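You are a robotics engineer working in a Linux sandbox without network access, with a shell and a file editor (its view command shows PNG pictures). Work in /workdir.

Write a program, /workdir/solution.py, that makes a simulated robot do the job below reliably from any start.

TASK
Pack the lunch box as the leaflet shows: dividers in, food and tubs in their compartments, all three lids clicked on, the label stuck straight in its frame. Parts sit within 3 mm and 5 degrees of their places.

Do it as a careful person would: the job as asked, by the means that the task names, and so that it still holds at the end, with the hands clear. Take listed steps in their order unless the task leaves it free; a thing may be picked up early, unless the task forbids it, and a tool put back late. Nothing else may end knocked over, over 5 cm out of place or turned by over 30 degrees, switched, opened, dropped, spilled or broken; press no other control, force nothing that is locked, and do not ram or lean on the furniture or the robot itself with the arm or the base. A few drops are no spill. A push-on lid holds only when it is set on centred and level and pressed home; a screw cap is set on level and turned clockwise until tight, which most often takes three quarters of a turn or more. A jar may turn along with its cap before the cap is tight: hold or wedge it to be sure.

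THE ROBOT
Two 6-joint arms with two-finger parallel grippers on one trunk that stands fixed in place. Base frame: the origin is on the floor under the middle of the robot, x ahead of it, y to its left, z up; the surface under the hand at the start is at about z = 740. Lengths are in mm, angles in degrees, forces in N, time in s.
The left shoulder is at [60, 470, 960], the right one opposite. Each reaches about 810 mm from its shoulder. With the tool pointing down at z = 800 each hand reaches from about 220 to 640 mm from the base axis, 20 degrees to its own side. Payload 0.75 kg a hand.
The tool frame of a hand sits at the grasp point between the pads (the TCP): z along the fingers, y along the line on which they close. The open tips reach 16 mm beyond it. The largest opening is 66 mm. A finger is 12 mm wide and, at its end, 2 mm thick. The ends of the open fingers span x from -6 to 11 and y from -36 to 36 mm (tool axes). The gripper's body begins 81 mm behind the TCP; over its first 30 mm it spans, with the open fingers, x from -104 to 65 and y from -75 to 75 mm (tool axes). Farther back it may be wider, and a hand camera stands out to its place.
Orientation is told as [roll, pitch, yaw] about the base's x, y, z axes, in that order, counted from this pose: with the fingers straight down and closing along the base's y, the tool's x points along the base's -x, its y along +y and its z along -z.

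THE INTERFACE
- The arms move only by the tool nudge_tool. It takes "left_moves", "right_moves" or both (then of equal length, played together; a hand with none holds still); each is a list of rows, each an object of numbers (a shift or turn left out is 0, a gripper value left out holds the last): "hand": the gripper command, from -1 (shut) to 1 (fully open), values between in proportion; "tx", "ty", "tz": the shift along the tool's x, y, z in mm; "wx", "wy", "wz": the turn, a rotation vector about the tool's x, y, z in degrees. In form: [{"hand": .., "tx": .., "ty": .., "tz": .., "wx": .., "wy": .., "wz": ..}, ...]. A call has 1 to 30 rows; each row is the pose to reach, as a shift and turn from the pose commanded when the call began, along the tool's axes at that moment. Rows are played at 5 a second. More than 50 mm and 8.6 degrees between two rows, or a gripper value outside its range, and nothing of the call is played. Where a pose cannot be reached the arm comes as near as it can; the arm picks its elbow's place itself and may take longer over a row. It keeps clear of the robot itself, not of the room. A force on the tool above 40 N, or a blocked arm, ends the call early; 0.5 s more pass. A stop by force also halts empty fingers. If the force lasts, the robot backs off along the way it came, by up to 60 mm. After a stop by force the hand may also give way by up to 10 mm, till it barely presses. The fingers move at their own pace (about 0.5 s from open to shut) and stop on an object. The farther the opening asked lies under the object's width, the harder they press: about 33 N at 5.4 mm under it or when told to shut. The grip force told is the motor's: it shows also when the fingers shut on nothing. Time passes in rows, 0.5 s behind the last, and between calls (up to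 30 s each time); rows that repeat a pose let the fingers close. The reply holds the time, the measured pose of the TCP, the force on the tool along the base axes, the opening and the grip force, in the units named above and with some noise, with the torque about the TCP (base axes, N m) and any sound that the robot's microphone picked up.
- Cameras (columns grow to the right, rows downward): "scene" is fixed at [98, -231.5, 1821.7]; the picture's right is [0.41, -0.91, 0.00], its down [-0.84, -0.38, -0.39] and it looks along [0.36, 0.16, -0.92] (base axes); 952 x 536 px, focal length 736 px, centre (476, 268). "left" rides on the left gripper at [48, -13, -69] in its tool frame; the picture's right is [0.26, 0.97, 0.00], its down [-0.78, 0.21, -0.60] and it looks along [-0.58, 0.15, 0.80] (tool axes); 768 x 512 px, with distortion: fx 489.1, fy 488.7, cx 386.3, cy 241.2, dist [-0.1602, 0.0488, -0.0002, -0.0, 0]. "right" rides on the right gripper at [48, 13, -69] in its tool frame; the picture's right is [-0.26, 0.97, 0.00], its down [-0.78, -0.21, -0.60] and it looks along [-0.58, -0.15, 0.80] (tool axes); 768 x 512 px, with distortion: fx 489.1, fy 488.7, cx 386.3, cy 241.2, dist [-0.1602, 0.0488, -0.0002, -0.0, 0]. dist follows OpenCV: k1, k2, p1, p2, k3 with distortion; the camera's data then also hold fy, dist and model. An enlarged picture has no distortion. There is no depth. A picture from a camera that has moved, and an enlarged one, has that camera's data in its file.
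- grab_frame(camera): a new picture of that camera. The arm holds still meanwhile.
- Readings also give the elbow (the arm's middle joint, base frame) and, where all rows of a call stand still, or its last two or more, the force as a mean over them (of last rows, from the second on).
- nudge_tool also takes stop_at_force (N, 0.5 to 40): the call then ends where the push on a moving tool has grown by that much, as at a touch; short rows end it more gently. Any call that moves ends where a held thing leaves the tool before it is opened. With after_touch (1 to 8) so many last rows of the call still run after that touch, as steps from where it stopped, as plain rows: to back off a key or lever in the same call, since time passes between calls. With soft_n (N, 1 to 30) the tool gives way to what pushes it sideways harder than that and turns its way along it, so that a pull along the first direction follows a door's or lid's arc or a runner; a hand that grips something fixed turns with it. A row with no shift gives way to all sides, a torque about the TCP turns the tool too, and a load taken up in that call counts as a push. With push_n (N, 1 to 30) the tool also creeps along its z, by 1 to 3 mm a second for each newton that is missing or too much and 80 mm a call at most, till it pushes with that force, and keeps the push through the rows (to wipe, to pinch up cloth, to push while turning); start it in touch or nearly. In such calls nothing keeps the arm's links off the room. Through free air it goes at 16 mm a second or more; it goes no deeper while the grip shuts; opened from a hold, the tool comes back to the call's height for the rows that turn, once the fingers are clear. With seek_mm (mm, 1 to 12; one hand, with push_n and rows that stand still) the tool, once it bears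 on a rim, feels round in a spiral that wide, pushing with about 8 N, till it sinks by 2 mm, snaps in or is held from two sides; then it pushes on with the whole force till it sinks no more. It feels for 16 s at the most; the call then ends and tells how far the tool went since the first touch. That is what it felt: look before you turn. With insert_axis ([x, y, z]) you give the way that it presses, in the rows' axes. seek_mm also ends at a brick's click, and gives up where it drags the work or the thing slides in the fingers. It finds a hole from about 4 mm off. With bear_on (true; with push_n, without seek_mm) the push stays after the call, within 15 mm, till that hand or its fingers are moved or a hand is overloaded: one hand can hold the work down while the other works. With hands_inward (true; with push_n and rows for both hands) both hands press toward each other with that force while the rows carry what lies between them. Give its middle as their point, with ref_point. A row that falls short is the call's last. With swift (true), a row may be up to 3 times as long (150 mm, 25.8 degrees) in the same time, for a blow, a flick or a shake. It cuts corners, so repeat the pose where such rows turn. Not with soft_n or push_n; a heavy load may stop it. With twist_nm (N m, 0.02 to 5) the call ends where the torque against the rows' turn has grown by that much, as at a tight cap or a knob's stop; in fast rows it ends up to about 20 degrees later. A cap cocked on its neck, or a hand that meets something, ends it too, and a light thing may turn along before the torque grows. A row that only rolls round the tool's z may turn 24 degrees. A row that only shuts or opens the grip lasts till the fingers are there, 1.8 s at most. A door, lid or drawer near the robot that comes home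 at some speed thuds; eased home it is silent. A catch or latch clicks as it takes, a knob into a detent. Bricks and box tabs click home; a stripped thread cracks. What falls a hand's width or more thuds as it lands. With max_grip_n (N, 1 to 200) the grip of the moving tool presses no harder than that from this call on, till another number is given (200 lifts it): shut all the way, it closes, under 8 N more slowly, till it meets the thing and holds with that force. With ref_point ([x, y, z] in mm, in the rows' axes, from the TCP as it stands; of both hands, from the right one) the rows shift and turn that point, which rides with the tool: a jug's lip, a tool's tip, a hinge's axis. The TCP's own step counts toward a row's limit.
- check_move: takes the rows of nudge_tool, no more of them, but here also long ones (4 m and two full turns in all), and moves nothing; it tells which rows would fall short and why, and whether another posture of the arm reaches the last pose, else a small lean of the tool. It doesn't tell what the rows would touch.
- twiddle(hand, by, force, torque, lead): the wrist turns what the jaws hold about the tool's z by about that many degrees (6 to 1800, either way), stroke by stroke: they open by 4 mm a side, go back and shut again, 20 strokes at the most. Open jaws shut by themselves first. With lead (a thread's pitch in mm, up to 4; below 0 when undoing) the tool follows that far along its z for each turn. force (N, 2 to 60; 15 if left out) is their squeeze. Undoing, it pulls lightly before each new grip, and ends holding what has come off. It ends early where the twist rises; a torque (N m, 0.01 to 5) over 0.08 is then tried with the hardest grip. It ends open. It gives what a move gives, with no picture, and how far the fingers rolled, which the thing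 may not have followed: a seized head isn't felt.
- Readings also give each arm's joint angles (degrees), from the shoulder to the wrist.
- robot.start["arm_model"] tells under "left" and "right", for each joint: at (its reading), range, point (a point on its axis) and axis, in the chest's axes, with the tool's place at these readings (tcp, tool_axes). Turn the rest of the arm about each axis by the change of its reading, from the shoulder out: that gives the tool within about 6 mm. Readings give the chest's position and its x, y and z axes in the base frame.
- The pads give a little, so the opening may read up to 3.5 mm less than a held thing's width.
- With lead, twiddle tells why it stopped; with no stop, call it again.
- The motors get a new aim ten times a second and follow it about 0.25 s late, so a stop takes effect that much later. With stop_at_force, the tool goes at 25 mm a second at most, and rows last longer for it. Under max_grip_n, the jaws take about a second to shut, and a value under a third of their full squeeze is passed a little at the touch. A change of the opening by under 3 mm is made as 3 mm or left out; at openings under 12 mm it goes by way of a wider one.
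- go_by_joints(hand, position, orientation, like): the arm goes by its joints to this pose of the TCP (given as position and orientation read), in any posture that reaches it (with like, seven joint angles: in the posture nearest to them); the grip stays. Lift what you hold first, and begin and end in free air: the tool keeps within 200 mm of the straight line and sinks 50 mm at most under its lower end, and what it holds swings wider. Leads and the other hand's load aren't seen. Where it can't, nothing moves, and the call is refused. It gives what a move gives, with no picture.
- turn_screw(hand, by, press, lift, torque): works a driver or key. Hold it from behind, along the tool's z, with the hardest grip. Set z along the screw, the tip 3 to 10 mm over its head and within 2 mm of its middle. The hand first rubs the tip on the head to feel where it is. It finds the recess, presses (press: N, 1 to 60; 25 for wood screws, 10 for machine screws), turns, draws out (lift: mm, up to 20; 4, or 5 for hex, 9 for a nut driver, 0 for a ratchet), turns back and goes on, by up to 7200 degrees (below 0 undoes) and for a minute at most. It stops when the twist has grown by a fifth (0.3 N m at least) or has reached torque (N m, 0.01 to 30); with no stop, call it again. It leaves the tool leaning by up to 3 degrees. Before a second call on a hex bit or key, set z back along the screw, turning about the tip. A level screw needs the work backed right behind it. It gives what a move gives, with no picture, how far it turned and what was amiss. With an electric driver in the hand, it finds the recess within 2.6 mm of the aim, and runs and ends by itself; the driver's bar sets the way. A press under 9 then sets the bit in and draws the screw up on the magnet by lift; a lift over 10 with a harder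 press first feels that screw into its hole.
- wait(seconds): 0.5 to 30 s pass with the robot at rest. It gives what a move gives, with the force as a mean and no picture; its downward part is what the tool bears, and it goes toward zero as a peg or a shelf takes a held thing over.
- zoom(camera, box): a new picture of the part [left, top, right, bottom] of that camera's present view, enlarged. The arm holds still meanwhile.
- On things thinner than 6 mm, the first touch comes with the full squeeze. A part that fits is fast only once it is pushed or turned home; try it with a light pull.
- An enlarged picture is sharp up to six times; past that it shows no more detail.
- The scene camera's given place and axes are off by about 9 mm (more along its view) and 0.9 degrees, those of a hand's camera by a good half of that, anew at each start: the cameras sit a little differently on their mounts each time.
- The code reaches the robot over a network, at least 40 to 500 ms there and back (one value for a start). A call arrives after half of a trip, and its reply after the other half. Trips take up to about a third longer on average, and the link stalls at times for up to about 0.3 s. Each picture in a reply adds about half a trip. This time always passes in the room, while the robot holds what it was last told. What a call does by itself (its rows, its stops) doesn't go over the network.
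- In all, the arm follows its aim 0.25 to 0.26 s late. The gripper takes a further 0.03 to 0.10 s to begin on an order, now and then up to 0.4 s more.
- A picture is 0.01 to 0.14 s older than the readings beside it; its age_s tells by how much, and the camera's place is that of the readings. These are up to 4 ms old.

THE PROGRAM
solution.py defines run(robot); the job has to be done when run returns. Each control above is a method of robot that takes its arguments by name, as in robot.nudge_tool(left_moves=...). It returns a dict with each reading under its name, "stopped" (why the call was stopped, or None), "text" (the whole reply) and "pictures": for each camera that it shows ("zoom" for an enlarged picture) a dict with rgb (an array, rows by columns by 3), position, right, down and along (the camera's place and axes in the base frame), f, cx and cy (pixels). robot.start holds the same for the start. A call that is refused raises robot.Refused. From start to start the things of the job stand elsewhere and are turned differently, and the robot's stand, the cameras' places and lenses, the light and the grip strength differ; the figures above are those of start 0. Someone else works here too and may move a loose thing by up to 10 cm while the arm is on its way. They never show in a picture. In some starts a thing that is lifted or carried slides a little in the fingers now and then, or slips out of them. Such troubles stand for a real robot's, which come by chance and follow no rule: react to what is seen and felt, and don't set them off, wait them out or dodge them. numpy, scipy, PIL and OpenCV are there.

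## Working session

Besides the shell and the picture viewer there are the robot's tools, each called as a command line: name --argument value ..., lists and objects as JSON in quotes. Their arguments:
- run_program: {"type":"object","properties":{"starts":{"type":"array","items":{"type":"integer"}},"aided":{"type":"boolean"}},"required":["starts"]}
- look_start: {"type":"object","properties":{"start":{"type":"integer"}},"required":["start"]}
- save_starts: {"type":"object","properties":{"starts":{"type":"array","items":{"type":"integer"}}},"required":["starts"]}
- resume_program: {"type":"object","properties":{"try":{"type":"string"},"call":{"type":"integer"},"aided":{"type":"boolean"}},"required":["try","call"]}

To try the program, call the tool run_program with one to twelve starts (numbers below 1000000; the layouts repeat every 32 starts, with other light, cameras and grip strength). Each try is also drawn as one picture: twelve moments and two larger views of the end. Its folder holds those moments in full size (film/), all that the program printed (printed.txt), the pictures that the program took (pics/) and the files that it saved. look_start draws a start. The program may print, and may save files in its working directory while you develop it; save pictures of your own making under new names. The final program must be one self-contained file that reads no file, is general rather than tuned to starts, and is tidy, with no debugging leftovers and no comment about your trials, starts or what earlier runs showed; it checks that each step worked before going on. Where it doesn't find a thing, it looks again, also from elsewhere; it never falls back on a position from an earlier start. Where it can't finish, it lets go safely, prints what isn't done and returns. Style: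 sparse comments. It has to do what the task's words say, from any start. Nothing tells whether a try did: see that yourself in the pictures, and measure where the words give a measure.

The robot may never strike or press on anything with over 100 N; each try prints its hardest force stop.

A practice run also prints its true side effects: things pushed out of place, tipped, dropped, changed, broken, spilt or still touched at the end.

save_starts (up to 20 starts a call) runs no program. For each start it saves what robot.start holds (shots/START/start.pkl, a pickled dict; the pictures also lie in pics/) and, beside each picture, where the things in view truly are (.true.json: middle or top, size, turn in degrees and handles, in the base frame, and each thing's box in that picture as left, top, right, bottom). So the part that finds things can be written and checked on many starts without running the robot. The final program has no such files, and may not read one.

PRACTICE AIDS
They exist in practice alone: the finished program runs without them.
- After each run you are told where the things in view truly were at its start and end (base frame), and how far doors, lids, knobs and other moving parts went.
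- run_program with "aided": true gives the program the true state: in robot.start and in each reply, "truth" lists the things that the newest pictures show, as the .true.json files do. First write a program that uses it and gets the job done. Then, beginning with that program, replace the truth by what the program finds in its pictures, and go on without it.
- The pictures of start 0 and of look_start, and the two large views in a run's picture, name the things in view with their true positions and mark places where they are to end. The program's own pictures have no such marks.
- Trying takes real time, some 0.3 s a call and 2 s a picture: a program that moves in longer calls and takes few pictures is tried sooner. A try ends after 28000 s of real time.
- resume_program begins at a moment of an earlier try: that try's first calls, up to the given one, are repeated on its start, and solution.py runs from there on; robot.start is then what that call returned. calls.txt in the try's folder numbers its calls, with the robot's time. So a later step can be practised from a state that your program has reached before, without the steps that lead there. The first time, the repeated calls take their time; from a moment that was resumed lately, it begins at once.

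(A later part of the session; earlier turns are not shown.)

```bash
cd /workdir && cat src/50_plan.py src/60_cell.py
```

```text
# ---------------------------------------------------------------- room and grasps

PAD = np.array([3.0, 0.0, 11.0])
HAND_BODY = [((-32, 28), (-75, 75), (-105, -81)), ((-45, 40), (-45, 45), (-215, -105)), ((38, 62), (-25, 25), (-84, -60)),
             ((-104, -45), (-24, 24), (-135, -97))]


def finger(gap, side, depths):
    return np.vstack([block(np.linspace(-1.45 - 0.35 * t, 8.47 + 0.2 * t, 4),
                            side * (gap / 2 + np.array([0.094 * t, 1.5 + 0.44 * min(t, 58)])), [16 - t]) for t in depths])


@functools.lru_cache(64)
def hand_points(gap):
    """Points on the hand's surface, in tool axes."""
    depths = np.r_[0:48:3, 48:98:7]
    body = [block(*(np.linspace(a, b, int((b - a) / 25) + 2) for a, b in part)) for part in HAND_BODY]
    return np.vstack([finger(gap, 1, depths), finger(gap, -1, depths)] + body)


def arm_parts(arm, q):
    """The arm as convex bodies."""
    tool, q = arm.forward(q), q + arm.offset
    elbow = arm.shoulder + arm.upper * (rz(arm.sense * q[0]) @ ry(q[1] + arm.crook))[:, 2]
    cube = block(*[(-38, 38)] * 3)
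    return ([tool(finger(arm.width, side, np.arange(0, 98, 4))) for side in (1, -1)]
            + [tool(block((-15, 0, 21), side * (arm.width / 2 + np.array([2.5, 16, 31])), (-30, -55, -81))) for side in (1, -1)]
            + [tool(block(*part)) for part in HAND_BODY]
            + [np.vstack([elbow + cube, end + cube]) for end in (arm.shoulder, tool([0, 0, -arm.hand]))])


class Solid:
    """A block that stands on the origin of its pose; corner rounds its upright edges and bevel its level ones."""

    def __init__(self, pose, a, b, height, corner=0.0, bevel=0.0):
        self.pose, self.half = pose * Pose([0, 0, height / 2]), np.array([a, b, height / 2])
        self.corner, self.bevel = corner, bevel

    def distance(self, points):
        d = np.abs((points - self.pose.p) @ self.pose.R) - self.half + [self.corner, self.corner, self.bevel]
        out = np.maximum(d, 0)
        flat = np.hypot(out[..., 0], out[..., 1]) + np.minimum(d[..., :2].max(-1), 0) - self.corner + self.bevel
        return np.hypot(np.maximum(flat, 0), out[..., 2]) + np.minimum(np.maximum(flat, d[..., 2]), 0) - self.bevel

    def corners(self):
        return self.pose(block(*[(-h, h) for h in self.half]))


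PLATFORM = Solid(standing(-124, 0, 0), 300, 650, 862)


def solid_of(kind, pose):
    return Solid(pose, *kind.half, kind.height, kind.corner, 11.0 * (kind.rough > 1.5))


def walls(pose, a, b, height, thickness):
    return ([Solid(pose * Pose([s * (a - thickness / 2), 0, 0]), thickness / 2, b, height) for s in (1, -1)]
            + [Solid(pose * Pose([0, s * (b - thickness / 2), 0]), a, thickness / 2, height) for s in (1, -1)])


def clearance(poses, points, solids, most=30.0):
    """For each pose, how near its points come to any of the solids."""
    cloud = np.array([pose(points) for pose in poses])
    least = np.full(len(poses), most)
    for solid in solids:
        extent = np.abs(solid.pose.R) @ solid.half + most
        low = cloud[..., 2].min(0) < solid.pose.p[2] + extent[2]
        if low.any():
            near = (np.abs(cloud[:, low, :2] - solid.pose.p[:2]) < extent[:2]).all(-1).any(1)
            least[near] = np.minimum(least[near], solid.distance(cloud[near][:, low]).min(1))
    return least


@functools.lru_cache(None)
def grasps(kind):
    """Tool poses in the thing's axes, each as (cost, on taking it, once it hangs in the fingers)."""
    spots, rolls, pitches = [(0, 0, 0, 0), (1.5, 0, 3, 0), (4, 0, 5.5, 0)], [0], range(-40, 41, 10)
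    upright = kind in (LONG, SHORT)
    if kind in (TUB_LID, CAPPED_TUB):
        spots = spots[:1]
    elif upright:
        spots = [(abs(x) / 25, x, 0, 0) for x in ((0, -40, 40) if kind is LONG else (-24, 24))]
        rolls, pitches = [0, -4, 4, -8, 8, -13, 13, -18, 18, -24, 24, -30, 30], range(-30, 31, 10)
    elif kind is BIG_LID:
        spots, pitches = [(0, x, 0, 90) for x in (-80, 80)], range(-30, 31, 10)
    elif kind.rough > 1.5:
        rolls = [0, -12, 12, -23, 23] if kind.round else [0, -6, 6]
    options = []
    for (cost, x, z, yaw), pitch, roll in itertools.product(spots, pitches, rolls):
        rise = abs(roll) / (5 if upright else 9)
        taking = standing(x, 0, kind.hold + z + rise, yaw) * Pose(R=rx(roll) @ ry(pitch) @ DOWNWARD) * Pose(-PAD)
        hanging = standing(x, 0, kind.hold) * Pose(R=ry(pitch) @ DOWNWARD) * Pose(-PAD) if upright else taking
        cost += (pitch / 15) ** 2 + abs(pitch) / 20 + abs(roll) * (1 if upright else (1 + z) / 8)
        lowest = taking(hand_points(grip_width(kind) + 8))[:, 2].min()
        options.append((cost + 2 * max(0, 2.5 - lowest) ** 2, taking, hanging))
    return sorted(options, key=lambda entry: entry[0])


def turns(kind, pose):
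    return [pose * Pose(R=rz(angle)) for angle in range(0, 360, 15 if kind.round else 180)]


def reach_cost(arm, tool, rise):
    """What speaks against a posture, and its joint angles; None where the tool can't be there and rise from it."""
    span = max(norm(tool.up(z)([0, 0, -arm.hand]) - arm.shoulder) for z in (0, rise))
    spare = arm.upper + arm.fore - span
    q = arm.joints(tool, None, 4, np.array([8, 1, 8, 8, 8, 8])) if 4 < spare < 385 else None
    if q is None or q[4] < 15:
        return None
    return max(0, 30 - spare) ** 2 / 120 + max(0, 70 - spare) / 25 + (q[5] / 140) ** 4 + (q[3] / 60) ** 2, q


def stances(arm, poses, grasp, points, solids, soft):
    """The poses of a thing at which this grasp is possible, as (cost, pose, joint angles)."""
    options = [(pose, reach_cost(arm, pose * grasp, TABLE + 65 - pose.p[2])) for pose in poses]
    options = [(pose, *found) for pose, found in options if found]
    if not options:
        return []
    tools = [pose * grasp for pose, _, _ in options]
    room, far = clearance(tools, points, solids, 8.0), clearance(tools, points, soft, 15.0)
    return [(cost + 0.5 * max(0, 5 - r) ** 2 + (15 - f) / 10, pose, q)
            for (pose, cost, q), r, f in zip(options, room, far) if r > -1.5]


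class Plan:
    """One arm takes a thing and sets it down at the pose end. The tool's poses are in the thing's axes."""

    def __init__(self, cost, arm, taking, hanging, end, gap):
        self.cost, self.arm, self.taking, self.hanging, self.end, self.gap = cost, arm, taking, hanging, end, gap


def grip_width(kind):
    return 14.0 if kind is BIG_LID else 2 * kind.half[1] - 1.5 * (kind.rough - 1) * (kind.rough > 1.5)


def best_plan(arms, kind, start, end, solids, soft, margins=(7, 4), dislike=None):
    """The cheapest way to bring a thing from start to end; margins are the fingers' play on each side as they take it."""
    best, narrow = None, hand_points(min(OPENING, grip_width(kind) + 2))
    for (cost, taking, hanging), arm in itertools.product(grasps(kind), arms):
        if best and cost > best.cost:
            break
        ends = [entry for entry in stances(arm, turns(kind, end), hanging, narrow, solids, soft)
                if not best or cost + entry[0] < best.cost]
        lean = 180 - hanging.tilt
        for extra, margin in enumerate(margins if ends else ()):
            gap = min(OPENING, grip_width(kind) + 2 * margin)
            starts = stances(arm, turns(kind, start), taking, hand_points(gap), solids, soft)
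            for (a, first, p), (b, last, q) in itertools.product(starts, ends):
                total = cost + 2 * extra + a + b + abs(p[5] - q[5]) / 120 * (1 + lean / 8)
                total += dislike(arm, q) if dislike else 0
                if not best or total < best.cost:
                    turn = start.inv() * first
                    total += 3 * (kind in (CROQUETTE, RIB) and abs(wrap(last.yaw - turn.yaw - end.yaw)) > 90)
                    if not best or total < best.cost:
                        best = Plan(total, arm, turn * taking, turn * hanging, last * turn.inv(), gap)
            if starts and min(entry[0] for entry in starts) < 2:
                break
    return best


# ---------------------------------------------------------------- seeing and moving

# Where to look first: the middle and half size of a part of the table, counted from the box.
ZONES = [((235, 0), (115, 250), (LONG, SHORT)), ((-40, 365), (150, 195), (CROQUETTE, RIB, BITE, ROLL)),
         ((195, 210), (225, 135), (SAUCE, RADISH, TUB_LID)), ((215, 445), (205, 125), (SAUCE, RADISH, TUB_LID)),
         ((85, -295), (200, 120), (LABEL, BIG_LID))]
CARRY = TABLE + 64
FLOORS = {LONG: 6.0, SHORT: 6.0, CROQUETTE: FLOOR, RIB: FLOOR, BITE: FLOOR, ROLL: FLOOR, LABEL: 75.5}


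class Cell:
    """The robot with its calibrated cameras, and what it knows of the things."""

    def __init__(self, robot, things):
        self.robot, self.things = robot, things
        self.right, self.left = self.arms = [Arm(robot, "right"), Arm(robot, "left")]
        self.scene_pose = told_pose(robot.start["pictures"]["scene"])
        self.scene_white = np.ones(3)
        self.wide = self.home = self.tray = None
        self.box = Thing(LUNCH_BOX)
        self.fixtures, self.leaflet = [], []

    def of_kind(self, *kinds):
        return [thing for thing in self.things if thing.kind in kinds]

    def solids(self, *without):
        solids = self.fixtures + [PLATFORM]
        if self.box.kind is CLOSED_BOX:
            solids += [solid_of(CLOSED_BOX, self.box.pose)]
            solids += [Solid(self.box.pose * Pose([x, 0, CLOSED_BOX.height]), 7, 42, 16) for x in (-80, 80)]
        elif self.box.pose:
            solids += walls(self.box.pose, *BOX, 3)
        if self.tray:
            solids += walls(self.tray, *TRAY, 5)
        return solids + [solid_of(thing.kind, thing.pose) for thing in self.things if thing.pose and thing not in without]

    def route(self, arm, start, end, points, load):
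        """A way by the joints that keeps these points of the tool clear of everything."""
        solids = self.solids(load) + [Solid(standing(0, 0, 0), 2000, 2000, TABLE)]
        if self.box.pose:
            solids.append(solid_of(LUNCH_BOX, self.box.pose))
        needed = clearance([arm.forward(start), arm.forward(end)], points, solids, 22.0).min() - 2
        for lift in (0, 1.5, 3, 5, 8, 12, 18, 26):
            path = arm.arc(start, end, lift)
            between = [(p + q) / 2 for p, q in zip([start] + path, path)]
            if clearance([arm.forward(q) for q in path + between], points, solids).min() >= needed:
                break
        return path

    def aloft(self, arm, q, points, level):
        """The posture above q in which these points of the tool clear a level, drawn in as far as that takes."""
        pose = arm.forward(q)
        rise = level - pose(points)[:, 2].min()
        if rise < 3:
            return q
        inward = unit((arm.shoulder - pose.p) * [1, 1, 0])
        for back in range(0, 200, 3):
            high = arm.joints(pose.up(rise).shifted(inward * back), q, 2, 1)
            if high is not None:
                return high
        raise Failed("the %s hand can't rise" % arm.side)

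    def travel(self, arm, goal, load=None, held=None, gap=None, level=CARRY):
        """Rises, goes by the joints and comes down on a pose or posture; held is the load's pose in tool axes."""
        end = arm.joints(goal, None, 1, 1) if isinstance(goal, Pose) else goal
        if end is None:
            raise Failed("the %s hand can't reach its place" % arm.side)
        points = hand_points(round(max(arm.gap, arm.width, gap or 0)))
        if load:
            points = np.vstack([points, held(surface(load.kind))])
        first, last = (self.aloft(arm, q, points, level) for q in (arm.q, end))
        path = arm.line(arm.forward(first), 100) + self.route(arm, first, last, points, load)
        path += arm.line(arm.forward(end), 90, last) if last is not end else []
        if not arm.track(path, gap) or norm(arm.pose.p - arm.forward(end).p) > 18:
            raise Mishap("the %s hand was stopped on its way" % arm.side)

    def park(self, arm, posture=READY):
        for _ in range(3):
            if np.abs(arm.q - posture).max() < 4:
                return
            try:
                self.travel(arm, posture, level=CARRY + 15)
            except Mishap as mishap:
                dbg("   mishap", mishap)
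                continue

    def masked(self, view, own=None):
        for arm in self.arms:
            for part in arm_parts(arm, arm.q)[:4 if arm is own else None]:
                view.hide(part, 5 if own else 4 * view.pixels_per_mm(part[0]))
        if not own:
            dark = cv2.morphologyEx(np.uint8(view.rgb.max(2) < 0.62 * view.brightness), cv2.MORPH_CLOSE, np.ones((11, 11)))
            view.hidden &= cv2.dilate(dark, np.ones((7, 7))) > 0
        return view

    def covering(self, arm, q):
        """The share of the big lid's frame that the arm would hide from the scene camera."""
        frame, covered = self.wide.project(self.box.pose.up(55)(BIG_LID.marks[0, ::12]), self.scene_pose), set()
        for part in arm_parts(arm, q):
            hull = cv2.convexHull(np.float32(self.wide.project(part, self.scene_pose)))
            covered |= {k for k, uv in enumerate(frame) if cv2.pointPolygonTest(hull, tuple(uv), False) > 0}
        return len(covered) / len(frame)

    def scene(self, centre=None, half=None):
        """The scene camera's view, enlarged round a place if one is given."""
        if centre is not None:
            a, b = np.broadcast_to(half, 2)
            uv = self.wide.project(block((-a, a), (-b, b), (0, 60)) + np.r_[centre[:2], TABLE], self.scene_pose)
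            uv = np.clip(uv, 0, self.wide.size)
            if np.ptp(uv, axis=0).min() > 20:
                reply = self.robot.zoom(camera="scene", box=[int(v) for v in np.r_[uv.min(0), uv.max(0)]])
                view = View(reply["pictures"]["zoom"], self.scene_pose, self.scene_white)
                return self.masked(view)
        self.wide = View(self.robot.grab_frame(camera="scene")["pictures"]["scene"], self.scene_pose, self.scene_white)
        return self.masked(self.wide)

    def glance(self, arm):
        picture = arm.picture()
        return self.masked(View(picture, arm.pose * arm.mount, arm.white), arm)

    def scene_on_box(self, box):
        """Where the scene camera is if the box stands as given, or None."""
        close = self.scene(box.p, 160)
        rim, sigma = placed(box, RIM), [9, 9, 16, 0.5, 0.5, 0.7]
        close.pose = best_shifts(close, close.grey, rim, 48, 3.0)[0]
        pose, _, hits, in_sight = fit_camera(close, close.grey, rim, 2, (12, 6, 3, 2, 2), sigma)
        dbg("   scene", self.scene_pose.to(pose), hits, in_sight)
        return pose if hits > 0.7 * max(in_sight, 100) else None

    def calibrate(self):
        for arm in self.arms:
            self.park(arm, ASIDE)
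        for _ in range(4):
            box = find_box(self.scene())
            before = box and self.scene_on_box(box)
            if not before:
                continue
            self.scene_white = table_tint(self.wide, box)
            self.box.put(box)
            calibration, agreed = Calibration(self.arms, box), True
            for arm in self.arms:
                agreed = calibration.run(arm) and agreed
                self.park(arm, ASIDE)
            dbg("calibration", calibration.x, np.linalg.norm(calibration.errors(calibration.x), axis=1), calibration.apply(calibration.x), [a.play for a in self.arms])
            after = self.scene_on_box(box)
            rim = box(RIM[0])
            if agreed and after and np.abs((before.inv()(rim) - after.inv()(rim))[:, :2]).max() < 1.5:
                self.box.put(calibration.box)
                self.home = calibration.box.p
                self.scene_pose = calibration.box * box.inv() * after
                return
        raise Failed("the cameras couldn't be calibrated on the box")

    def taken(self, kind, pose, by=None):
        """Whether another thing is known to stand there."""
        others = [thing for thing in self.things if thing.pose and thing is not by and abs(thing.pose.p[2] - pose.p[2]) < 15
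                  and not (thing.box and thing.kind in (LONG, SHORT))]
        return by is not self.box and any(
            Solid(thing.pose, *thing.kind.half, 100).distance(pose.p + 20 * UP) < max(10, kind.half[1] / 3) for thing in others)

    def sight(self, view, thing, candidates):
        """The first of a search's candidates that is free and fits the thing's outline, or None."""
        kind = thing.look
        for score, pose in candidates[:8]:
            if score > 0.22 and not self.taken(kind, pose, thing):
                pose, fitting, visible = fit_pose(kind, pose, [view], reach=2.5)
                dbg("      sight", kind.name, pose.p, "%.1f score %.2f fit %.2f vis %.2f like %.2f" % (pose.yaw, score, fitting, visible, kind.likeness(view, pose)), truth_of("", pose.p))
                if fitting > (0.8 if kind in (LUNCH_BOX, CLOSED_BOX, LABEL) else 0.3 + 0.3 / kind.rough ** 2) and visible > 0.2:
                    return pose
        return None

    def resight(self, view, thing, reach, turn):
        """Corrects the pose of a thing that stands about where it did. Returns whether it is seen."""
        slotted = thing.box and isinstance(thing.kind, Divider)
        pose = self.sight(view, thing, [(1, thing.pose)]) if slotted or thing is self.box else None
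        if not pose and not slotted:
            pose = self.sight(view, thing, search(view, thing.look, thing.pose.p, reach, thing.pose.p[2], thing.pose.yaw, turn, 0.35))
        if pose:
            thing.put(Pose(pose.p, thing.pose.R) if thing.kind.round or not turn else pose, thing.box)
        return bool(pose)

    def track_box(self):
        """A close view of the box; finds it anew if it has been moved."""
        for attempt in range(4):
            view = self.scene(self.box.pose.p, 105 + 35 * np.abs(self.box.pose.R[:2, 0]))
            if self.resight(view, self.box, 12, 4):
                return view
            for arm in self.arms * (attempt == 1):
                self.park(arm, ASIDE)
            self.resight(self.scene(self.box.pose.p, 260), self.box, 130, 50)
        raise Failed("the box isn't to be found")

    def floor_at(self, p):
        for pose, half in ((self.box.pose, BOX), (self.tray, TRAY)):
            if pose and (np.abs(pose.inv()(p))[:2] < half[:2]).all():
                return TABLE + FLOOR
        return TABLE

    def seek(self, view, thing, centre, half):
        """Looks for a lost thing in a view. Returns whether it is found."""
        kind = thing.kind
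        floor = TABLE + FLOORS.get(kind, 0.0) * (kind in (LONG, SHORT, LABEL))
        pose = self.sight(view, thing, search(view, kind, centre, half, floor, thing.last.yaw if thing.last else -90))
        if not pose:
            return False
        sight = pose(UP * kind.level) - view.pose.p
        pose = pose.shifted(sight * (max(floor, self.floor_at(pose.p)) - floor) / sight[2])
        inside = (np.abs(self.box.pose.inv()(pose.p))[:2] < BOX[:2]).all()
        thing.put(pose, self.box if inside else None)
        return True

    def find(self, thing):
        """Looks round where a thing was last seen and where its kind is laid out, then with the arms elsewhere."""
        areas = [(thing.last.p, np.array([130, 130]))] if thing.last else []
        areas += [(self.home[:2] + shift, np.add(half, 60)) for shift, half, kinds in ZONES if thing.kind in kinds]
        for posture in (READY, ASIDE):
            for arm in self.arms:
                self.park(arm, posture)
            for centre, half in areas:
                if self.seek(self.scene(centre, half + thing.kind.half[0]), thing, centre, half):
                    return
        raise Failed("the %s isn't to be found" % thing.kind.name)

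    def update(self, thing):
        """Makes sure of where a loose thing and its neighbours stand."""
        centre = thing.pose.p
        view = self.scene(centre, 130)
        for other in self.things:
            if other.pose and not other.box and norm((other.pose.p - centre)[:2]) < 110:
                if view.shows(other.pose(other.kind.hull)).mean() > 0.9 and not self.resight(view, other, 6, 4):
                    other.lose()
        for other in self.things:
            if not other.pose:
                self.find(other)

    def survey(self):
        for shift, half, kinds in ZONES:
            centre, half = self.home[:2] + shift, np.array(half, float)
            view = self.scene(centre, half + 25)
            for kind in kinds:
                missing = [thing for thing in self.of_kind(kind) if not thing.pose]
                candidates = missing and search(view, kind, centre, half, TABLE + FLOORS.get(kind, 0.0), -90,
                                                30 if isinstance(kind, Divider) else 90)
                for thing in missing:
                    thing.put(self.sight(view, thing, candidates))
        self.furnish()

    def furnish(self):
        """Places the tray, the rack, the leaflet and the dispenser by the things that they hold."""
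        food = [thing.pose.p[:2] for thing in self.of_kind(CROQUETTE, RIB, BITE, ROLL) if thing.pose]
        if len(food) > 4:
            centre, size, angle = cv2.minAreaRect(np.float32(food))
            self.tray = standing(*centre, TABLE, angle + 90 * (size[0] < size[1]))
        dividers = [thing.pose for thing in self.of_kind(LONG, SHORT) if thing.pose]
        if dividers:
            middle = np.mean([pose.p for pose in dividers], 0)
            self.fixtures.append(Solid(standing(*middle[:2], TABLE, dividers[0].yaw), 72, 50, 17))
            back = max(pose.p[0] for pose in dividers) + 60
            self.leaflet = [Solid(Pose([back, middle[1], TABLE], ry(15)) * Pose([50, 0, 0]), 50, 270, 320)]
        label = self.of_kind(LABEL)[0]
        if label.pose:
            if label.pose.R[0, 1] < 0:
                label.put(label.pose * Pose(R=rz(180)))
            self.fixtures.append(Solid(label.pose * Pose([0, 53, TABLE - label.pose.p[2]]), 59, 55, 75))


def surface(kind):
    """Points on a thing's surface."""
    if len(kind.hull) > 8:
        return kind.hull[::2]
    return block(*(np.linspace(-h, h, int(h / 8) + 2) for h in kind.half), (0, kind.height))
```

```bash
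cd /workdir && cat src/70_job.py
```

```text
# ---------------------------------------------------------------- pick and place

SKIRT = 8.5
SLIDING = np.array([3.0, 0.7, 2.0, 0.5, 3.0, 2.0])


def holds(arm, kind):
    return arm.gap == 0 and arm.width > grip_width(kind) / 2 - 1


class Packer(Cell):
    def lookout(self, arm, tool, thing, gap):
        """A pose close above a grasp from which the hand's camera sees the thing."""
        points, solids = hand_points(gap), self.solids()
        for height in range(50 if thing.kind is BIG_LID else int(thing.kind.height - thing.kind.hold) + 22, 130, 6):
            for pose in (tool * Pose([14, 0, height / tool.R[2, 2]]), tool * Pose([0, 0, height / tool.R[2, 2]])):
                if clearance([pose], points, solids)[0] > 11 and arm.joints(pose, None, 2, 2) is not None:
                    return pose
        return tool.up(CARRY - TABLE)

    def spot(self, arm, thing):
        """Corrects a standing thing's pose by the hand's camera."""
        view, kind = self.glance(arm), thing.kind
        if thing.box:
            self.hide_others(view, thing)
        before = thing.pose
        if isinstance(kind, Divider):
            pose, fitting, visible = fit_pose(kind, thing.pose, [view], LYING * [0, 1, 1, 1, 1, 0.3] + 0.01, 6.0)
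            seen = fitting > 0.6 and visible > 0.15
            thing.put(pose, thing.box)
        else:
            seen = self.resight(view, thing, 14, 0)
        if not seen:
            thing.lose(before.p)
            raise Mishap("the %s isn't where it was" % kind.name)
        dbg("   spot", before.to(thing.pose)[[0, 1, 5]])

    def hide_others(self, view, thing):
        for solid in walls(self.box.pose, *BOX, 3):
            if thing.kind is not BIG_LID and (view.pose.p - solid.pose.p) @ unit((solid.pose.p - self.box.pose.p) * [1, 1, 0]) > 0:
                view.hide(solid.corners(), 2)
        for other in self.things:
            if other.box and other is not thing and other.seat.p[2] + other.kind.height > thing.seat.p[2] + 10:
                view.hide(other.pose(other.kind.hull), 1.2 * view.pixels_per_mm(other.pose.p))

    def take(self, thing, plan):
        """Returns the thing's pose in tool axes."""
        arm, kind = plan.arm, thing.kind
        self.travel(arm, self.lookout(arm, thing.pose * plan.taking, thing, plan.gap), gap=plan.gap)
        self.spot(arm, thing)
        tool = thing.pose * plan.taking
        above = tool.up(max(kind.height - kind.hold + 12, min(arm.pose.p[2] - tool.p[2], 45)))
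        arm.go(above, speed=70)
        if plan.gap - grip_width(kind) < 12:
            arm.settle(above, 1.0, PAD, 2.5, 1.5)
        self.lower(arm, tool, 40)
        arm.settle(tool, 1.5, PAD, 3.0 if kind.height > 35 else 1.5, 1.2)
        width = arm.set_gap(0, kind.squeeze)
        dbg("   grip", tool.to(arm.pose), "width %.1f force %.1f" % (width, arm.reply[arm.side + "_finger_force"]))
        if not -3.5 - 1.5 * kind.rough < width - grip_width(kind) < 2 + 1.5 * kind.rough or width < 0.8:
            arm.set_gap(plan.gap)
            raise Mishap("the fingers missed the %s" % kind.name)
        held, ideal = arm.pose.inv() * thing.pose, plan.hanging.inv()
        ideal.p[[0, 2]] += (held(plan.taking(PAD)) - ideal(plan.taking(PAD)))[[0, 2]]
        return ideal

    def lower(self, arm, goal, step):
        """Goes down in steps, so that whatever is in the way is only touched lightly."""
        while True:
            drop = arm.pose.p[2] - goal.p[2]
            stage = goal.up(0 if drop < step + 2 else drop - drop / np.ceil(drop / step))
            done = arm.go(stage, speed=45)
            dbg("      lower", stage.to(arm.pose), arm.force)
            if not done or arm.pose.p[2] - stage.p[2] > 4.5:
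                raise Mishap("the %s hand met something on its way down" % arm.side)
            if stage.p[2] - goal.p[2] < 0.01:
                return

    def in_hand(self, arm, thing, held, views):
        pose, fitting, visible = fit_pose(thing.kind.boxed, arm.pose * held, views, SLIDING / [1, 1, 1, 1, 1, thing.kind.rough ** 2], 7.0, arm.pose * Pose(PAD))
        dbg("   in hand", held.to(arm.pose.inv() * pose), "fit %.2f vis %.2f" % (fitting, visible), pose.p, "%.1f %.1f" % (pose.yaw, pose.tilt), truth_of("", pose.p))
        return arm.pose.inv() * pose if fitting > 0.35 and visible > 0.15 else held

    def tool_for(self, kind, goal, held, plan):
        """The tool's pose that brings the held thing to its goal; round and soft things aren't set level anew."""
        tool = goal * held.inv()
        if kind.round or kind.rough > 1:
            R = (goal * plan.hanging).R
            R = R if kind.round else rz(goal.yaw - Pose(R=R @ held.R).yaw) @ R
            middle = UP * kind.height / 2
            tool = Pose(goal(middle) - R @ held(middle), R)
        return tool

    def carry(self, thing, plan, held, seat):
        """Brings a gripped thing above its seat in the box or, with no seat, its spot on the table. Returns goal and held."""
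        arm, kind = plan.arm, thing.kind
        goal = self.box.pose * seat if seat else plan.end
        hover = self.tool_for(kind, goal, held, plan).up(CARRY - goal.p[2] if seat else 25)
        self.travel(arm, hover, thing, held)
        if not holds(arm, kind):
            raise Mishap("the %s slipped out" % kind.name)
        if not seat:
            return goal, held
        views = [self.track_box()]
        if norm((self.box.pose * seat).p - goal.p) > 12:
            raise Mishap("the box has moved")
        views = (views if kind in (LONG, SHORT, BIG_LID) else []) + [self.glance(arm)]
        return self.box.pose * seat, self.in_hand(arm, thing, held, views)

    def set_down(self, thing, plan, goal, held, boxed):
        arm, kind = plan.arm, thing.kind
        tool = self.tool_for(kind, goal, held, plan)
        middle = held(UP * kind.height / 2)
        if kind is BIG_LID:
            self.hook_on(arm, goal, held)
            arm.set_gap(30)
            return thing.put(goal, self.box)
        if boxed and kind is TUB_LID:
            arm.go(tool.up(9), speed=50)
            arm.settle(tool.up(9), 0.5, middle, 1.2, 1.0)
        elif boxed:
            entry = tool.up(TABLE + BOX[2] + 3 - goal.p[2])
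            arm.go(entry, speed=50)
            arm.settle(entry, 1.2, middle, 2.0, 0.5 if kind in (LONG, SHORT) else 1.2)
        if kind in (LONG, SHORT):
            self.lower(arm, tool, 12)
            arm.go(tool.up(-4), speed=20, free=False)
        else:
            self.lower(arm, tool.up(1.5), 16 if boxed else 30)
            arm.settle(tool.up(1.5), 0.7 if boxed else 2.5, middle, 1.2, 1.2)
        dbg("   release", tool.to(arm.pose), arm.force)
        arm.set_gap(self.room_to_open(arm, thing))
        thing.put(goal, self.box if boxed else None)

    def hook_on(self, arm, goal, held):
        """Hangs one corner of the big lid over the box, draws it against the walls and then lets the rest down."""
        far = -np.sign(held.inv().p[0])
        side = -np.sign(goal.inv()(arm.shoulder)[1])
        outward = np.array([far, side, 0.0])
        corner = outward * BOX + UP * SKIRT

        def tool(shift, height, lean):
            lid = goal * Pose(corner + shift * outward + height * UP, rot(lean * np.array([-5 * side, 3.5 * far, 0])))
            return lid * Pose(-corner) * held.inv()

        arm.go(tool(3, SKIRT + 5, 1), speed=40)
        arm.settle(tool(3, SKIRT + 5, 1), 1.2, held(corner), 1.5, 0.6)
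        for stage in (tool(3, 1.5, 1), tool(-2.5, 1.5, 1), tool(-2.5, 0.5, 0.4), tool(-2, -1.5, 0)):
            arm.go(stage, speed=14, free=False)
            dbg("      hook", stage.to(arm.pose), arm.force, truth_of("cream"))

    def room_to_open(self, arm, thing):
        """The opening that leaves the fingers about as far from other things as from the one they let go."""
        for play in (9, 7, 5.5, 4, 3):
            gap = min(OPENING, arm.width + 2 * play)
            if clearance([arm.pose], hand_points(gap), self.solids(thing))[0] > play / 2 - 1:
                break
        return gap

    def relay(self, thing, goal):
        """A plan to a free spot of the table from which the goal can be reached."""
        kind = thing.kind
        view = self.scene((370, 0), (180, 220))
        top, seen, grid = view.flat(view.rgb, (370, 0), (180, 220), TABLE, 2.0)
        level = top.mean(2)
        plain = seen & (np.ptp(top, axis=2) < 0.14 * level) & (np.abs(np.log(level / cv2.medianBlur(level, 5))) < 0.05)
        plain &= np.abs(np.log(level / view.brightness)) < 0.3
        plain[:3] = plain[-3:] = plain[:, :3] = plain[:, -3:] = False
        room = 2.0 * cv2.distanceTransform(cv2.medianBlur(plain.view(np.uint8), 3), cv2.DIST_L2, 5)
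        for solid in self.solids(thing) + ([Solid(self.tray, *TRAY)] if self.tray else []):
            room = np.minimum(room, solid.distance(grid + 3 * UP))
        reach = np.max([np.linalg.norm((grid - arm.shoulder)[..., :2], axis=-1) for arm in self.arms], 0)
        badness = np.abs(reach - 560) + 3 * np.maximum(kind.half[0] + 30 - room, 0) + 1e4 * (room < kind.half[1] + 7)
        best, solids = None, self.solids(thing)
        for _ in range(4):
            index = np.unravel_index(badness.argmin(), badness.shape)
            if badness[index] > 1e4 or best and best[0] < 8:
                break
            for yaw in (0,) if kind.round else (0, 45, 90, 135):
                spot = standing(*grid[index], yaw)
                if Solid(spot, *kind.half, 10, kind.corner).distance(grid[room < 1] + UP).min(initial=9) < 6:
                    continue
                second = best_plan(self.arms, kind, spot, goal, solids, self.leaflet)
                first = second and best_plan(self.arms, kind, thing.pose, spot, solids, self.leaflet)
                if first and (not best or first.cost + second.cost < best[0]):
                    best = (first.cost + second.cost, first)
            badness[np.linalg.norm(grid - grid[index], axis=-1) < 30] = 2e4
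        return best

    def move(self, thing, aside=False):
        """One pick and place toward the thing's place, or to a spot aside. Returns whether it went to its place."""
        kind, goal = thing.kind, self.box.pose * thing.place
        plan = not aside and best_plan(self.arms, kind, thing.pose, goal, self.solids(thing), self.leaflet,
                                       (4, 2.5) if thing.box and kind is not BIG_LID else (7, 4),
                                       (lambda arm, q: 10 * self.covering(arm, q)) if kind is BIG_LID else None)
        boxed = True
        if (not plan or plan.cost > 12) and kind not in (LONG, SHORT, BIG_LID):
            relay = self.relay(thing, goal)
            if relay and (not plan or relay[0] + 6 < plan.cost):
                plan, boxed = relay[1], False
        if not plan:
            raise Failed("the %s can't be brought to its place" % kind.name)
        dbg(thing.kind.name, plan.arm.side, "boxed" if boxed else "relay", "cost %.1f lean %.0f" % (plan.cost, 180 - plan.taking.tilt), plan.end.p, plan.arm.joints(thing.pose * plan.taking), plan.arm.joints(plan.end * plan.hanging))
        held = self.take(thing, plan)
        self.deliver(thing, plan, held, boxed)
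        self.park(plan.arm)
        return boxed

    def deliver(self, thing, plan, held, boxed):
        arm, seat = plan.arm, self.box.pose.inv() * plan.end if boxed else None
        thing.lose()
        for _ in range(5):
            try:
                goal, held = self.carry(thing, plan, held, seat)
                return self.set_down(thing, plan, goal, held, boxed)
            except Mishap as mishap:
                dbg("   mishap", mishap)
                if not holds(arm, thing.kind):
                    thing.lose(arm.pose.p)
                    raise
        raise Failed("the %s doesn't go into its place" % thing.kind.name)

    def fetch(self, thing, aside=False):
        """Goes on until a thing has been set down at its place, or aside."""
        while True:
            checkpoint(self)
            thing.tries += 1
            if thing.tries > 12:
                raise Failed("the %s isn't in its place" % thing.kind.name)
            try:
                if not thing.pose:
                    self.find(thing)
                if not thing.box:
                    self.update(thing)
                if self.move(thing, aside) or aside:
                    return
            except Mishap as mishap:
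                dbg("   mishap", mishap)
                for arm in self.arms:
                    self.park(arm)

    def inspect(self):
        """Measures where the things in the box lie."""
        view = self.track_box()
        blocked = view.hidden.copy()
        for thing in self.things:
            if thing.box:
                view.hidden = blocked.copy()
                if thing.kind not in (LONG, SHORT):
                    self.hide_others(view, thing)
                seen = self.resight(view, thing, 8, 2 if thing.kind.half[0] > 50 else 12)
                dbg("   lies", thing.kind.name, seen, thing.place.to(thing.seat)[[0, 1]], "%.1f" % wrap(thing.seat.yaw - thing.place.yaw, 180), true_seat(thing))
                if not seen and self.shown(view, thing):
                    thing.lose()

    def shown(self, view, thing):
        return view.shows(thing.pose(thing.look.outline(thing.pose, view.pose.p)[0])).mean() > 0.4

    def pack(self, things):
        """Moves the things in their order until all lie in their places."""
        while True:
            amiss = [thing for thing in things if thing.miss()[0] > 2.3 + 0.2 * thing.placings or thing.miss()[1] > 4]
            if not amiss:
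                return
            amiss[0].placings += bool(amiss[0].box)
            self.fetch(amiss[0])
            self.inspect()
```

```bash
cd /workdir && cat src/80_lids.py; cat dev/x_common.py dev/x_all.py dev/wrap.py
```

```text
# ---------------------------------------------------------------- lids and label

TIP = np.array([2.5, 0.0, 16.2])
# The label bends at its thirds; it is pinched this deep at its near end.
FOLD, DEPTH = 70 / 3, 10.5


def pinch(turn, flip):
    """The tool's pose about the label's near fold."""
    R = rz(90 + turn) @ np.array([[0.0, 0, 1], [1, 0, 0], [0, 1, 0]]) @ rz(flip)
    return Pose([0, DEPTH - FOLD, 0], R) * Pose(-TIP)


def peeling(label, grip, slope):
    """The opening, and the tool's poses: before the label, round its end, bending that up, gripping it, and lifted."""
    tangent, fold = np.tan(np.radians(slope)), label * Pose([0, FOLD - 35, 0], rx(-slope))
    depth = 8.5 + 4.5 * tangent
    gap = depth * tangent + 10.5
    around = fold * Pose(rx(slope) @ [0, -FOLD, 0] + [0, FOLD + depth - DEPTH, gap / 2 - 4.5]) * grip
    rise = 4.5 * np.hypot(1, tangent) + FOLD * np.sin(max(0, np.radians(slope) - np.arcsin(min(1, gap / 2 / FOLD))))
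    return gap, around * Pose([0, 0, -22]), around, around.up(rise), fold * grip, (fold * grip).up(22)


def laying(frame, grip, steep, slope):
    """The tool's pose at which the label's far edge lies on its line and its far third has this slope.

    Below zero that third lies flat and the middle one comes down too.
    """
    far, middle = max(slope, 0), max((steep + 1.9 * slope) / 2.9, 2)
    return frame * Pose([0, 35, 0] + (rx(-far) + rx(-middle)) @ [0, -FOLD, 0], rx(-steep)) * grip


def level(pose, z):
    return standing(*pose.p[:2], z, pose.yaw)


class Job(Packer):
    def fingertips(self, point):
        """The arm and the tool's pose that best put the shut fingers on a point from above."""
        options = []
        for arm, pitch in itertools.product(self.arms, (0, 10, 20, 30)):
            tool = Pose(point, rz(bearing(point - arm.shoulder)) @ ry(-pitch) @ DOWNWARD) * Pose(-TIP)
            found = reach_cost(arm, tool, 40)
            if found:
                options.append((found[0] + pitch / 4, len(options), arm, tool))
        if not options:
            raise Failed("no hand reaches the place to press")
        return min(options)[2:]

    def poise(self, point):
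        arm, tool = self.fingertips(point)
        self.travel(arm, tool.up(22), gap=0, level=CARRY + 15)
        arm.go(tool.up(7), speed=40)
        arm.settle(tool.up(7), 1.0, TIP, 1.5, 1.5)
        return arm, tool

    def press(self, point):
        """Presses harder and harder on a point until something snaps."""
        arm, tool = self.poise(point)
        q, snaps = arm.joints(tool, arm.q, 0.5, 0.0), arm.snaps
        for force in range(0, 55, 5):
            start, end = arm.command, arm.pressing(q, TIP, force)
            done = arm.send([start + (end - start) * part for part in (0.4, 0.8, 1.0)])
            dbg("      press", force, tool.to(arm.pose), arm.force)
            if arm.snaps > snaps or not done:
                break
        arm.send([arm.pressing(q, TIP, 0)] * done + [q])
        arm.go(tool.up(20), speed=50)
        self.park(arm)

    def clicked_on(self, lid):
        """Sets a lid on and presses it. Returns whether it was heard to snap."""
        snaps = sum(arm.snaps for arm in self.arms)
        self.fetch(lid)
        view = self.track_box() if lid.kind is TUB_LID else self.scene(lid.pose.p, 140)
        seen = self.resight(view, lid, 10, 4)
        dbg("   lid lies", seen, lid.place.to(lid.seat), true_seat(lid))
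        if lid.miss()[0] < (5 if lid.kind is TUB_LID else 20):
            self.press(lid.pose(UP * lid.kind.height))
        return sum(arm.snaps for arm in self.arms) > snaps

    def cap(self, tub, contents):
        """Clicks a round lid on a tub; from then on the two are one thing."""
        lid = self.of_kind(TUB_LID)[0]
        for _ in range(5):
            lid.place = tub.seat.up(25.5)
            if self.clicked_on(lid):
                self.things.remove(lid)
                tub.kind, tub.seat = CAPPED_TUB, level(lid.seat, FLOOR)
                self.inspect()
                return self.pack(contents)
            self.fetch(lid, aside=True)
            self.inspect()
            self.pack(contents)
        raise Failed("the lid doesn't click on the %s" % tub.kind.name)

    def close(self):
        """Clicks the big lid on; from then on the box is known by the lid's frame."""
        lid = self.of_kind(BIG_LID)[0]
        for _ in range(5):
            if self.clicked_on(lid):
                yaw = self.box.pose.yaw
                self.things = self.of_kind(LABEL)
                self.box.kind = CLOSED_BOX
                self.box.put(standing(*lid.pose.p[:2], TABLE, yaw + wrap(lid.pose.yaw - yaw, 180)))
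                return
        raise Failed("the big lid doesn't click on")

    def frame(self):
        return self.box.pose.up(CLOSED_BOX.height)

    def label_plan(self, label):
        """The arm, its grip, and how steep the label's end is as it is taken and as it is laid."""
        solids = self.solids(label) + [Solid(standing(0, 0, 0), 2000, 2000, TABLE)]

        def cost(arm, tools, gap):
            joints = [arm.joints(tool, None, 10, 6) for tool in tools]
            span = min(norm(tool([0, 0, -arm.hand]) - arm.shoulder) for tool in tools)
            if any(q is None for q in joints) or span < 220 or np.ptp(joints, axis=0).max() > 70:
                return np.inf
            points = hand_points(round(gap))
            room = clearance(tools, points[points[:, 2] < -25], solids).min()
            bend = min(abs(q[4]) for q in joints)
            if room < 6 or bend < 11:
                return np.inf
            return max(0, 18 - room) ** 2 / 12 + max(0, 22 - bend) ** 2 / 15 + max(0, 235 - span) / 5 + (joints[0][5] / 150) ** 4

        options = []
        for arm, turn, flip in itertools.product(self.arms, (0, -12, 12, -24, 24), (180, 0)):
            grip = pinch(turn, flip)
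            takes = [(cost(arm, poses, gap) + ((slope - 25) / 14) ** 2, slope) for slope in range(15, 56, 5)
                     for gap, *poses in [peeling(label.pose, grip, slope)]]
            lays = [(cost(arm, [laying(self.frame(), grip, steep, slope) for slope in (steep, -90)], 8)
                     + ((steep - 55 - flip / 30) / 14) ** 2, steep) for steep in range(55, 86, 5)]
            options.append((min(takes)[0] + min(lays)[0] + (turn / 12) ** 2, len(options), arm, grip, min(takes)[1], min(lays)[1]))
        dbg("label plan", min(options)[:2], min(options)[4:])
        if min(options)[0] == np.inf:
            raise Failed("the label can't be brought to its frame")
        return min(options)[2:]

    def peel(self, label, arm, grip, slope):
        gap, before = peeling(label.pose, grip, slope)[:2]
        self.travel(arm, before, gap=gap, level=CARRY + 30)
        pose, fitting, visible = fit_pose(LABEL, label.pose, [self.glance(arm)], [4, 4, 3, 0.5, 0.5, 2], 9.0)
        dbg("   label", label.pose.to(pose), "fit %.2f vis %.2f" % (fitting, visible), truth_of("label"))
        if fitting < 0.6 or visible < 0.25:
            raise Mishap("the label isn't where it was")
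        _, before, around, bending, gripping, lifted = peeling(pose, grip, slope)
        arm.go(before, around * Pose([0, 0, -7]), speed=30)
        arm.settle(around * Pose([0, 0, -7]), 1.5, TIP, 1.5, 1.5)
        arm.go(around, bending, gripping, speed=25, free=False)
        dbg("   pinch", gripping.to(arm.pose), arm.width, self.glance(arm) and truth_of("label"))
        arm.set_gap(0)
        dbg("   pinched", gripping.to(arm.pose), arm.width, self.glance(arm) and truth_of("label"))
        arm.go(lifted, speed=20, free=False)

    def frame_seen(self, views, frame):
        """The frame's pose by its thin lines in these views, or None."""
        lines = [view.ridges(6, frame.p) for view in views]
        found = search(lines[-1], CLOSED_BOX, frame.p, 10, frame.p[2] - CLOSED_BOX.height, frame.yaw, 3)
        if not found:
            return None
        box, fitting, visible = fit_pose(CLOSED_BOX, found[0][1], lines, [4, 4, 1, 0.02, 0.02, 3], 2.5, found[0][1].up(CLOSED_BOX.height))
        dbg("      frame", frame.to(box * Pose(UP * CLOSED_BOX.height)), "fit %.2f vis %.2f" % (fitting, visible), [round(float(score), 2) for score, _ in found[:3]])
        return box * Pose(UP * CLOSED_BOX.height) if fitting > 0.35 and visible > 0.25 else None

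    def label_miss(self, view, frame, slope):
        """Where the label would come to lie, in the frame's axes, by its red band."""
        edge = Pose([0, BAND.half[1], 0])
        tilted = Pose(R=rx(-slope)) * edge.inv()
        band = frame * Pose([0, 35, 0]) * tilted
        for _, pose in search(view, BAND, band.p, 18, band.p[2], band.yaw, 12)[:2]:
            line = frame * level(frame.inv() * pose * edge, 0)
            band, fitting, visible = fit_pose(BAND, line * tilted, [view], [4, 4, 0.4, 5 if slope else 1, 1, 5], 4.0, line)
            miss = level(frame.inv() * band * edge, 0) * Pose([0, -35, 0])
            dbg("      band", miss.p, "%.1f tilt %.0f fit %.2f vis %.2f" % (miss.yaw, band.tilt, fitting, visible), truth_of("label"), truth_of("cream"))
            if fitting > 0.6 and visible > 0.4:
                return miss
        raise Mishap("the label isn't seen over its frame")

    def lay(self, label, arm, grip, steep):
        """Steers the label while only its far edge touches, lowers it, and lets go once it lies right."""
        frame = aim = self.frame()
        self.travel(arm, laying(aim, grip, steep, steep).up(10), label, (Pose([0, FOLD - 35, 0]) * grip).inv(), level=CARRY + 30)
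        views, slope, landings = [], steep - 40, 0
        for step in range(14):
            tool = laying(aim, grip, steep, slope)
            if slope > 0:
                arm.go(*[laying(aim, grip, steep, steep)] * (step == 0), tool, speed=25)
                arm.settle(tool, 0.7 if step else 2.0, TIP, 1.2, 0.8)
            else:
                arm.go(*(laying(aim, grip, steep, part) for part in (6, 0, -12)), tool, speed=15, free=False)
                landings += 1
            views = views[-2:] + [self.glance(arm)]
            frame = self.frame_seen(views, frame) or frame
            miss = self.label_miss(views[-1], frame, max(slope, 0))
            off = max(norm(miss.p) / 3, abs(miss.yaw) / 5)
            if slope < 0 and (off < 0.55 + 0.1 * landings or step > 10):
                break
            if slope < 0:
                arm.go(*(laying(aim, grip, steep, part) for part in (-12, 0, 14)), speed=15, free=False)
                slope = 14
                continue
            # What the label is off along its length comes of how deep it is gripped.
            aim = level(arm.pose * tool.inv() * aim, frame.p[2]) * miss.inv()
            deeper = np.array([0, (frame.inv() * aim).p[1], 0])
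            aim, grip = aim * Pose(-deeper), grip.shifted(deeper)
            slope = -90 if slope < 18 and (off < 0.35 or step > 10) else 14
        arm.set_gap(8)
        away = tool.shifted(aim.R @ [0, -9, 0]) * Pose([0, 0, -12])
        arm.go(away, away.up(25), speed=20)
        label.put(self.frame(), self.box)

    def rub_down(self):
        spots = [self.frame()([x, y, 0]) for y in (FOLD, 0, -FOLD) for x in (-12, 12)]
        arm, first = self.poise(spots[0])
        commands = []
        for spot in spots:
            tool = first.shifted(spot - spots[0])
            above, q = (arm.joints(tool.up(height), arm.q, 0.5, 0.0) for height in (8, 0))
            commands += [above] * 2 + [arm.pressing(q, TIP, force) for force in (0, 6, 10, 10, 10, 0)] + [above]
        arm.send(commands)
        arm.go(tool.up(25), speed=50)
        self.park(arm)

    def stick(self):
        label, peeled = self.of_kind(LABEL)[0], False
        for _ in range(4):
            checkpoint(self)
            try:
                self.track_box()
                peeled = peeled and not self.resight(self.scene(label.pose.p, 90), label, 8, 4)
                if not peeled:
                    self.update(label)
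                    arm, grip, slope, steep = self.label_plan(label)
                    self.peel(label, arm, grip, slope)
                    peeled = True
                self.lay(label, arm, grip, steep)
                break
            except Mishap as mishap:
                dbg("   mishap", mishap)
                self.park(self.right)
                self.park(self.left)
        else:
            raise Failed("the label isn't on the lid")
        self.rub_down()
        view = self.track_box()
        miss = self.label_miss(view, self.frame_seen([view], self.frame()) or self.frame(), 0)
        if norm(miss.p) > 3 or abs(miss.yaw) > 5:
            raise Failed("the label doesn't lie straight in its frame")

    def let_go(self):
        """Sets down whatever a hand still holds and takes the hands away."""
        for arm in self.arms:
            try:
                if arm.gap == 0 and arm.width > 0.8:
                    arm.go(arm.pose.up(TABLE + 8 - arm.pose(TIP)[2]), speed=25, free=False, stop_at_force=8)
                    arm.set_gap(min(OPENING, arm.width + 12))
                self.park(arm)
            except Failed:
                continue

    def run(self):
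        contents = [thing for thing in self.things if thing.kind not in (TUB_LID, BIG_LID, LABEL)]
        self.calibrate()
        self.survey()
        for arm in self.arms:
            self.park(arm)
        self.pack(contents)
        for tub in self.of_kind(RADISH, SAUCE):
            self.cap(tub, contents)
        self.close()
        self.stick()


def leaflet():
    """The things in the order of packing. X runs along the box to the right, Y to the back."""
    return [Thing(LONG), Thing(SHORT, -40, yaw=90), Thing(SHORT, 40, yaw=90),
            Thing(CROQUETTE, -80, 43), Thing(RIB, 0, 43),
            Thing(BITE, 61, 61.5), Thing(BITE, 100, 61.5), Thing(BITE, 80.5, 25),
            Thing(ROLL, -80, -63), Thing(ROLL, -80, -23),
            Thing(RADISH, 0, -43), Thing(SAUCE, 80, -43), Thing(TUB_LID), Thing(TUB_LID),
            Thing(BIG_LID, z=BOX[2] - SKIRT), Thing(LABEL)]


def run(robot):
    job = Job(robot, leaflet())
    try:
        job.run()
        print("The lunch box is packed, closed and labelled.")
    except (Failed, robot.Refused) as reason:
        print("Not finished: %s." % reason)
        job.let_go()


def boot(robot):
    c = restored()
    if c:
        for a in c.arms:
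            a.read(robot.start)
        for t in c.things + [c.box]:
            t.tries = 0
            for k, v in vars(Thing(LUNCH_BOX)).items():
                if not hasattr(t, k): setattr(t, k, v)
    else:
        c = Job(robot, leaflet()); c.calibrate(); dbg('box', c.box.pose.p, c.box.pose.yaw, truth_of('cream lunch'), [a.white for a in c.arms], c.scene_white)
        c.survey()
        for t in c.things:
            if not t.pose: dbg(t.kind.name, 'MISSING')
        for a in c.arms: c.park(a)
    return c


def run(robot):
    c = boot(robot)
    try:
        contents = [t for t in c.things if t.kind not in (TUB_LID, BIG_LID, LABEL)]
        if c.box.kind is LUNCH_BOX:
            c.pack(contents)
            for tub in c.of_kind(RADISH, SAUCE): c.cap(tub, contents)
            c.close()
        c.stick()
        print('DONE')
    except (Failed, robot.Refused) as reason:
        print('FAILED', reason); _tb.print_exc(file=_sys.stdout); c.let_go()


import pickle as _pickle, sys as _sys, traceback as _tb, time as _time, io as _io, base64 as _b64, zlib as _zlib
np.set_printoptions(precision=2, suppress=True, linewidth=220)
_R = [None]
def dbg(*a):
    print('[%d]' % getattr(_R[0], 'n', 0), *a)
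def truth_of(word, near=None):
    ts = [t for t in (getattr(_R[0], 'truth', None) or []) if word in t['name']]
    if near is not None: ts = sorted(ts, key=lambda t: norm(np.array(t['centre'][:2]) - near[:2]))[:1]
    return [(t['centre'], t['yaw'], t['tilt']) for t in ts]
class _P(_pickle.Pickler):
    def persistent_id(s, o):
        if o is _R[0]: return 'robot'
        if isinstance(o, (type, Kind)):
            for k, v in list(globals().items()):
                if v is o and not k.startswith('_'): return 'g:' + k
        if isinstance(o, np.ndarray) and o.size > 20000: return 'z:' + repr(o.shape)
        if isinstance(o, dict) and 'pictures' in o: return 'reply'
class _U(_pickle.Unpickler):
    def persistent_load(s, i):
        return _R[0] if i == 'robot' else _R[0].start if i == 'reply' else globals()[i[2:]] if i[0] == 'g' else np.zeros(eval(i[2:]), np.uint8)
def checkpoint(state):
    with open('cp_%d.pkl' % _R[0].n, 'wb') as f: _P(f).dump(state)
    print('== checkpoint', _R[0].n, 't', getattr(_R[0], 't', 0))
def restored():
    s = globals().get('_STATE')
    if s: _R[0].n = _CALL
    return s and _U(_io.BytesIO(_zlib.decompress(_b64.b64decode(s)))).load()
class _Log:
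    def __init__(s, robot):
        s._r = robot; s.start = robot.start; s.Refused = robot.Refused; s.n = 0; s.truth = robot.start.get('truth'); s.t = 0
        s._f = open('log.pkl', 'wb'); s._put('start', {}, robot.start)
    def _put(s, name, kw, r):
        r = dict(r); r['pictures'] = {c: {k: v for k, v in p.items() if k != 'rgb'} for c, p in r.get('pictures', {}).items()}
        _pickle.dump((name, kw, r), s._f); s._f.flush()
    def __getattr__(s, name):
        def call(**kw):
            try: r = getattr(s._r, name)(**kw)
            except s.Refused as e: print('   <refused>', name, e, kw if name[0] == 'g' else ''); raise
            s._put(name, kw, r); s.n += 1; s.t = r.get('time_s', s.t)
            if r.get('pictures') and 'truth' in r: s.truth = r['truth']
            if r.get('stopped') or r.get('heard') or 'out of reach' in r['text']:
                print('   <call %d t=%s>' % (s.n, r.get('time_s')), r.get('stopped'), [l for l in r['text'].split('\n') if 'heard' in l or 'out of reach' in l])
            return r
        return call
_glance, _scene = Cell.glance, Cell.scene
def _keep(v):
    with open('views.pkl', 'ab') as f: _pickle.dump((_R[0].n, v.pose.p, v.pose.R, np.packbits(v.hidden), v.white), f)
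    return v
Cell.glance = lambda s, *a: _keep(_glance(s, *a))
Cell.scene = lambda s, *a: _keep(_scene(s, *a))
_run = run
def run(robot):
    out = _sys.stdout; _sys.stdout = open('dev.txt', 'w', buffering=1); t0 = _time.time()
    try:
        _R[0] = _Log(robot); _run(_R[0])
    except Exception:
        _tb.print_exc(file=_sys.stdout); print(_tb.format_exc()[-300:], file=out)
    finally:
        print('real %.0f s, cpu %.0f s, sim %s' % (_time.time() - t0, _time.process_time(), _R[0].t)); _sys.stdout = out
def true_seat(thing):
    b = truth_of('cream lunch'); word = {'rice roll': 'roll', 'tub lid': 'round tub'}.get(thing.kind.name, thing.kind.name); t = truth_of(word, thing.pose.p)
    if not b or not t: return ''
    box = standing(*b[0][0][:2], TABLE, b[0][1] + round(wrap(thing.box.pose.yaw - b[0][1]) / 180) * 180)
    box = Pose(box.p, thing.box.pose.R)
    return 'true', (box.inv()(t[0][0]) - thing.place.p - UP * thing.kind.height / 2).round(1), round(wrap(t[0][1] - box.yaw - thing.place.yaw, 180)), t[0][2]
Solid.bevel = 0.0
```

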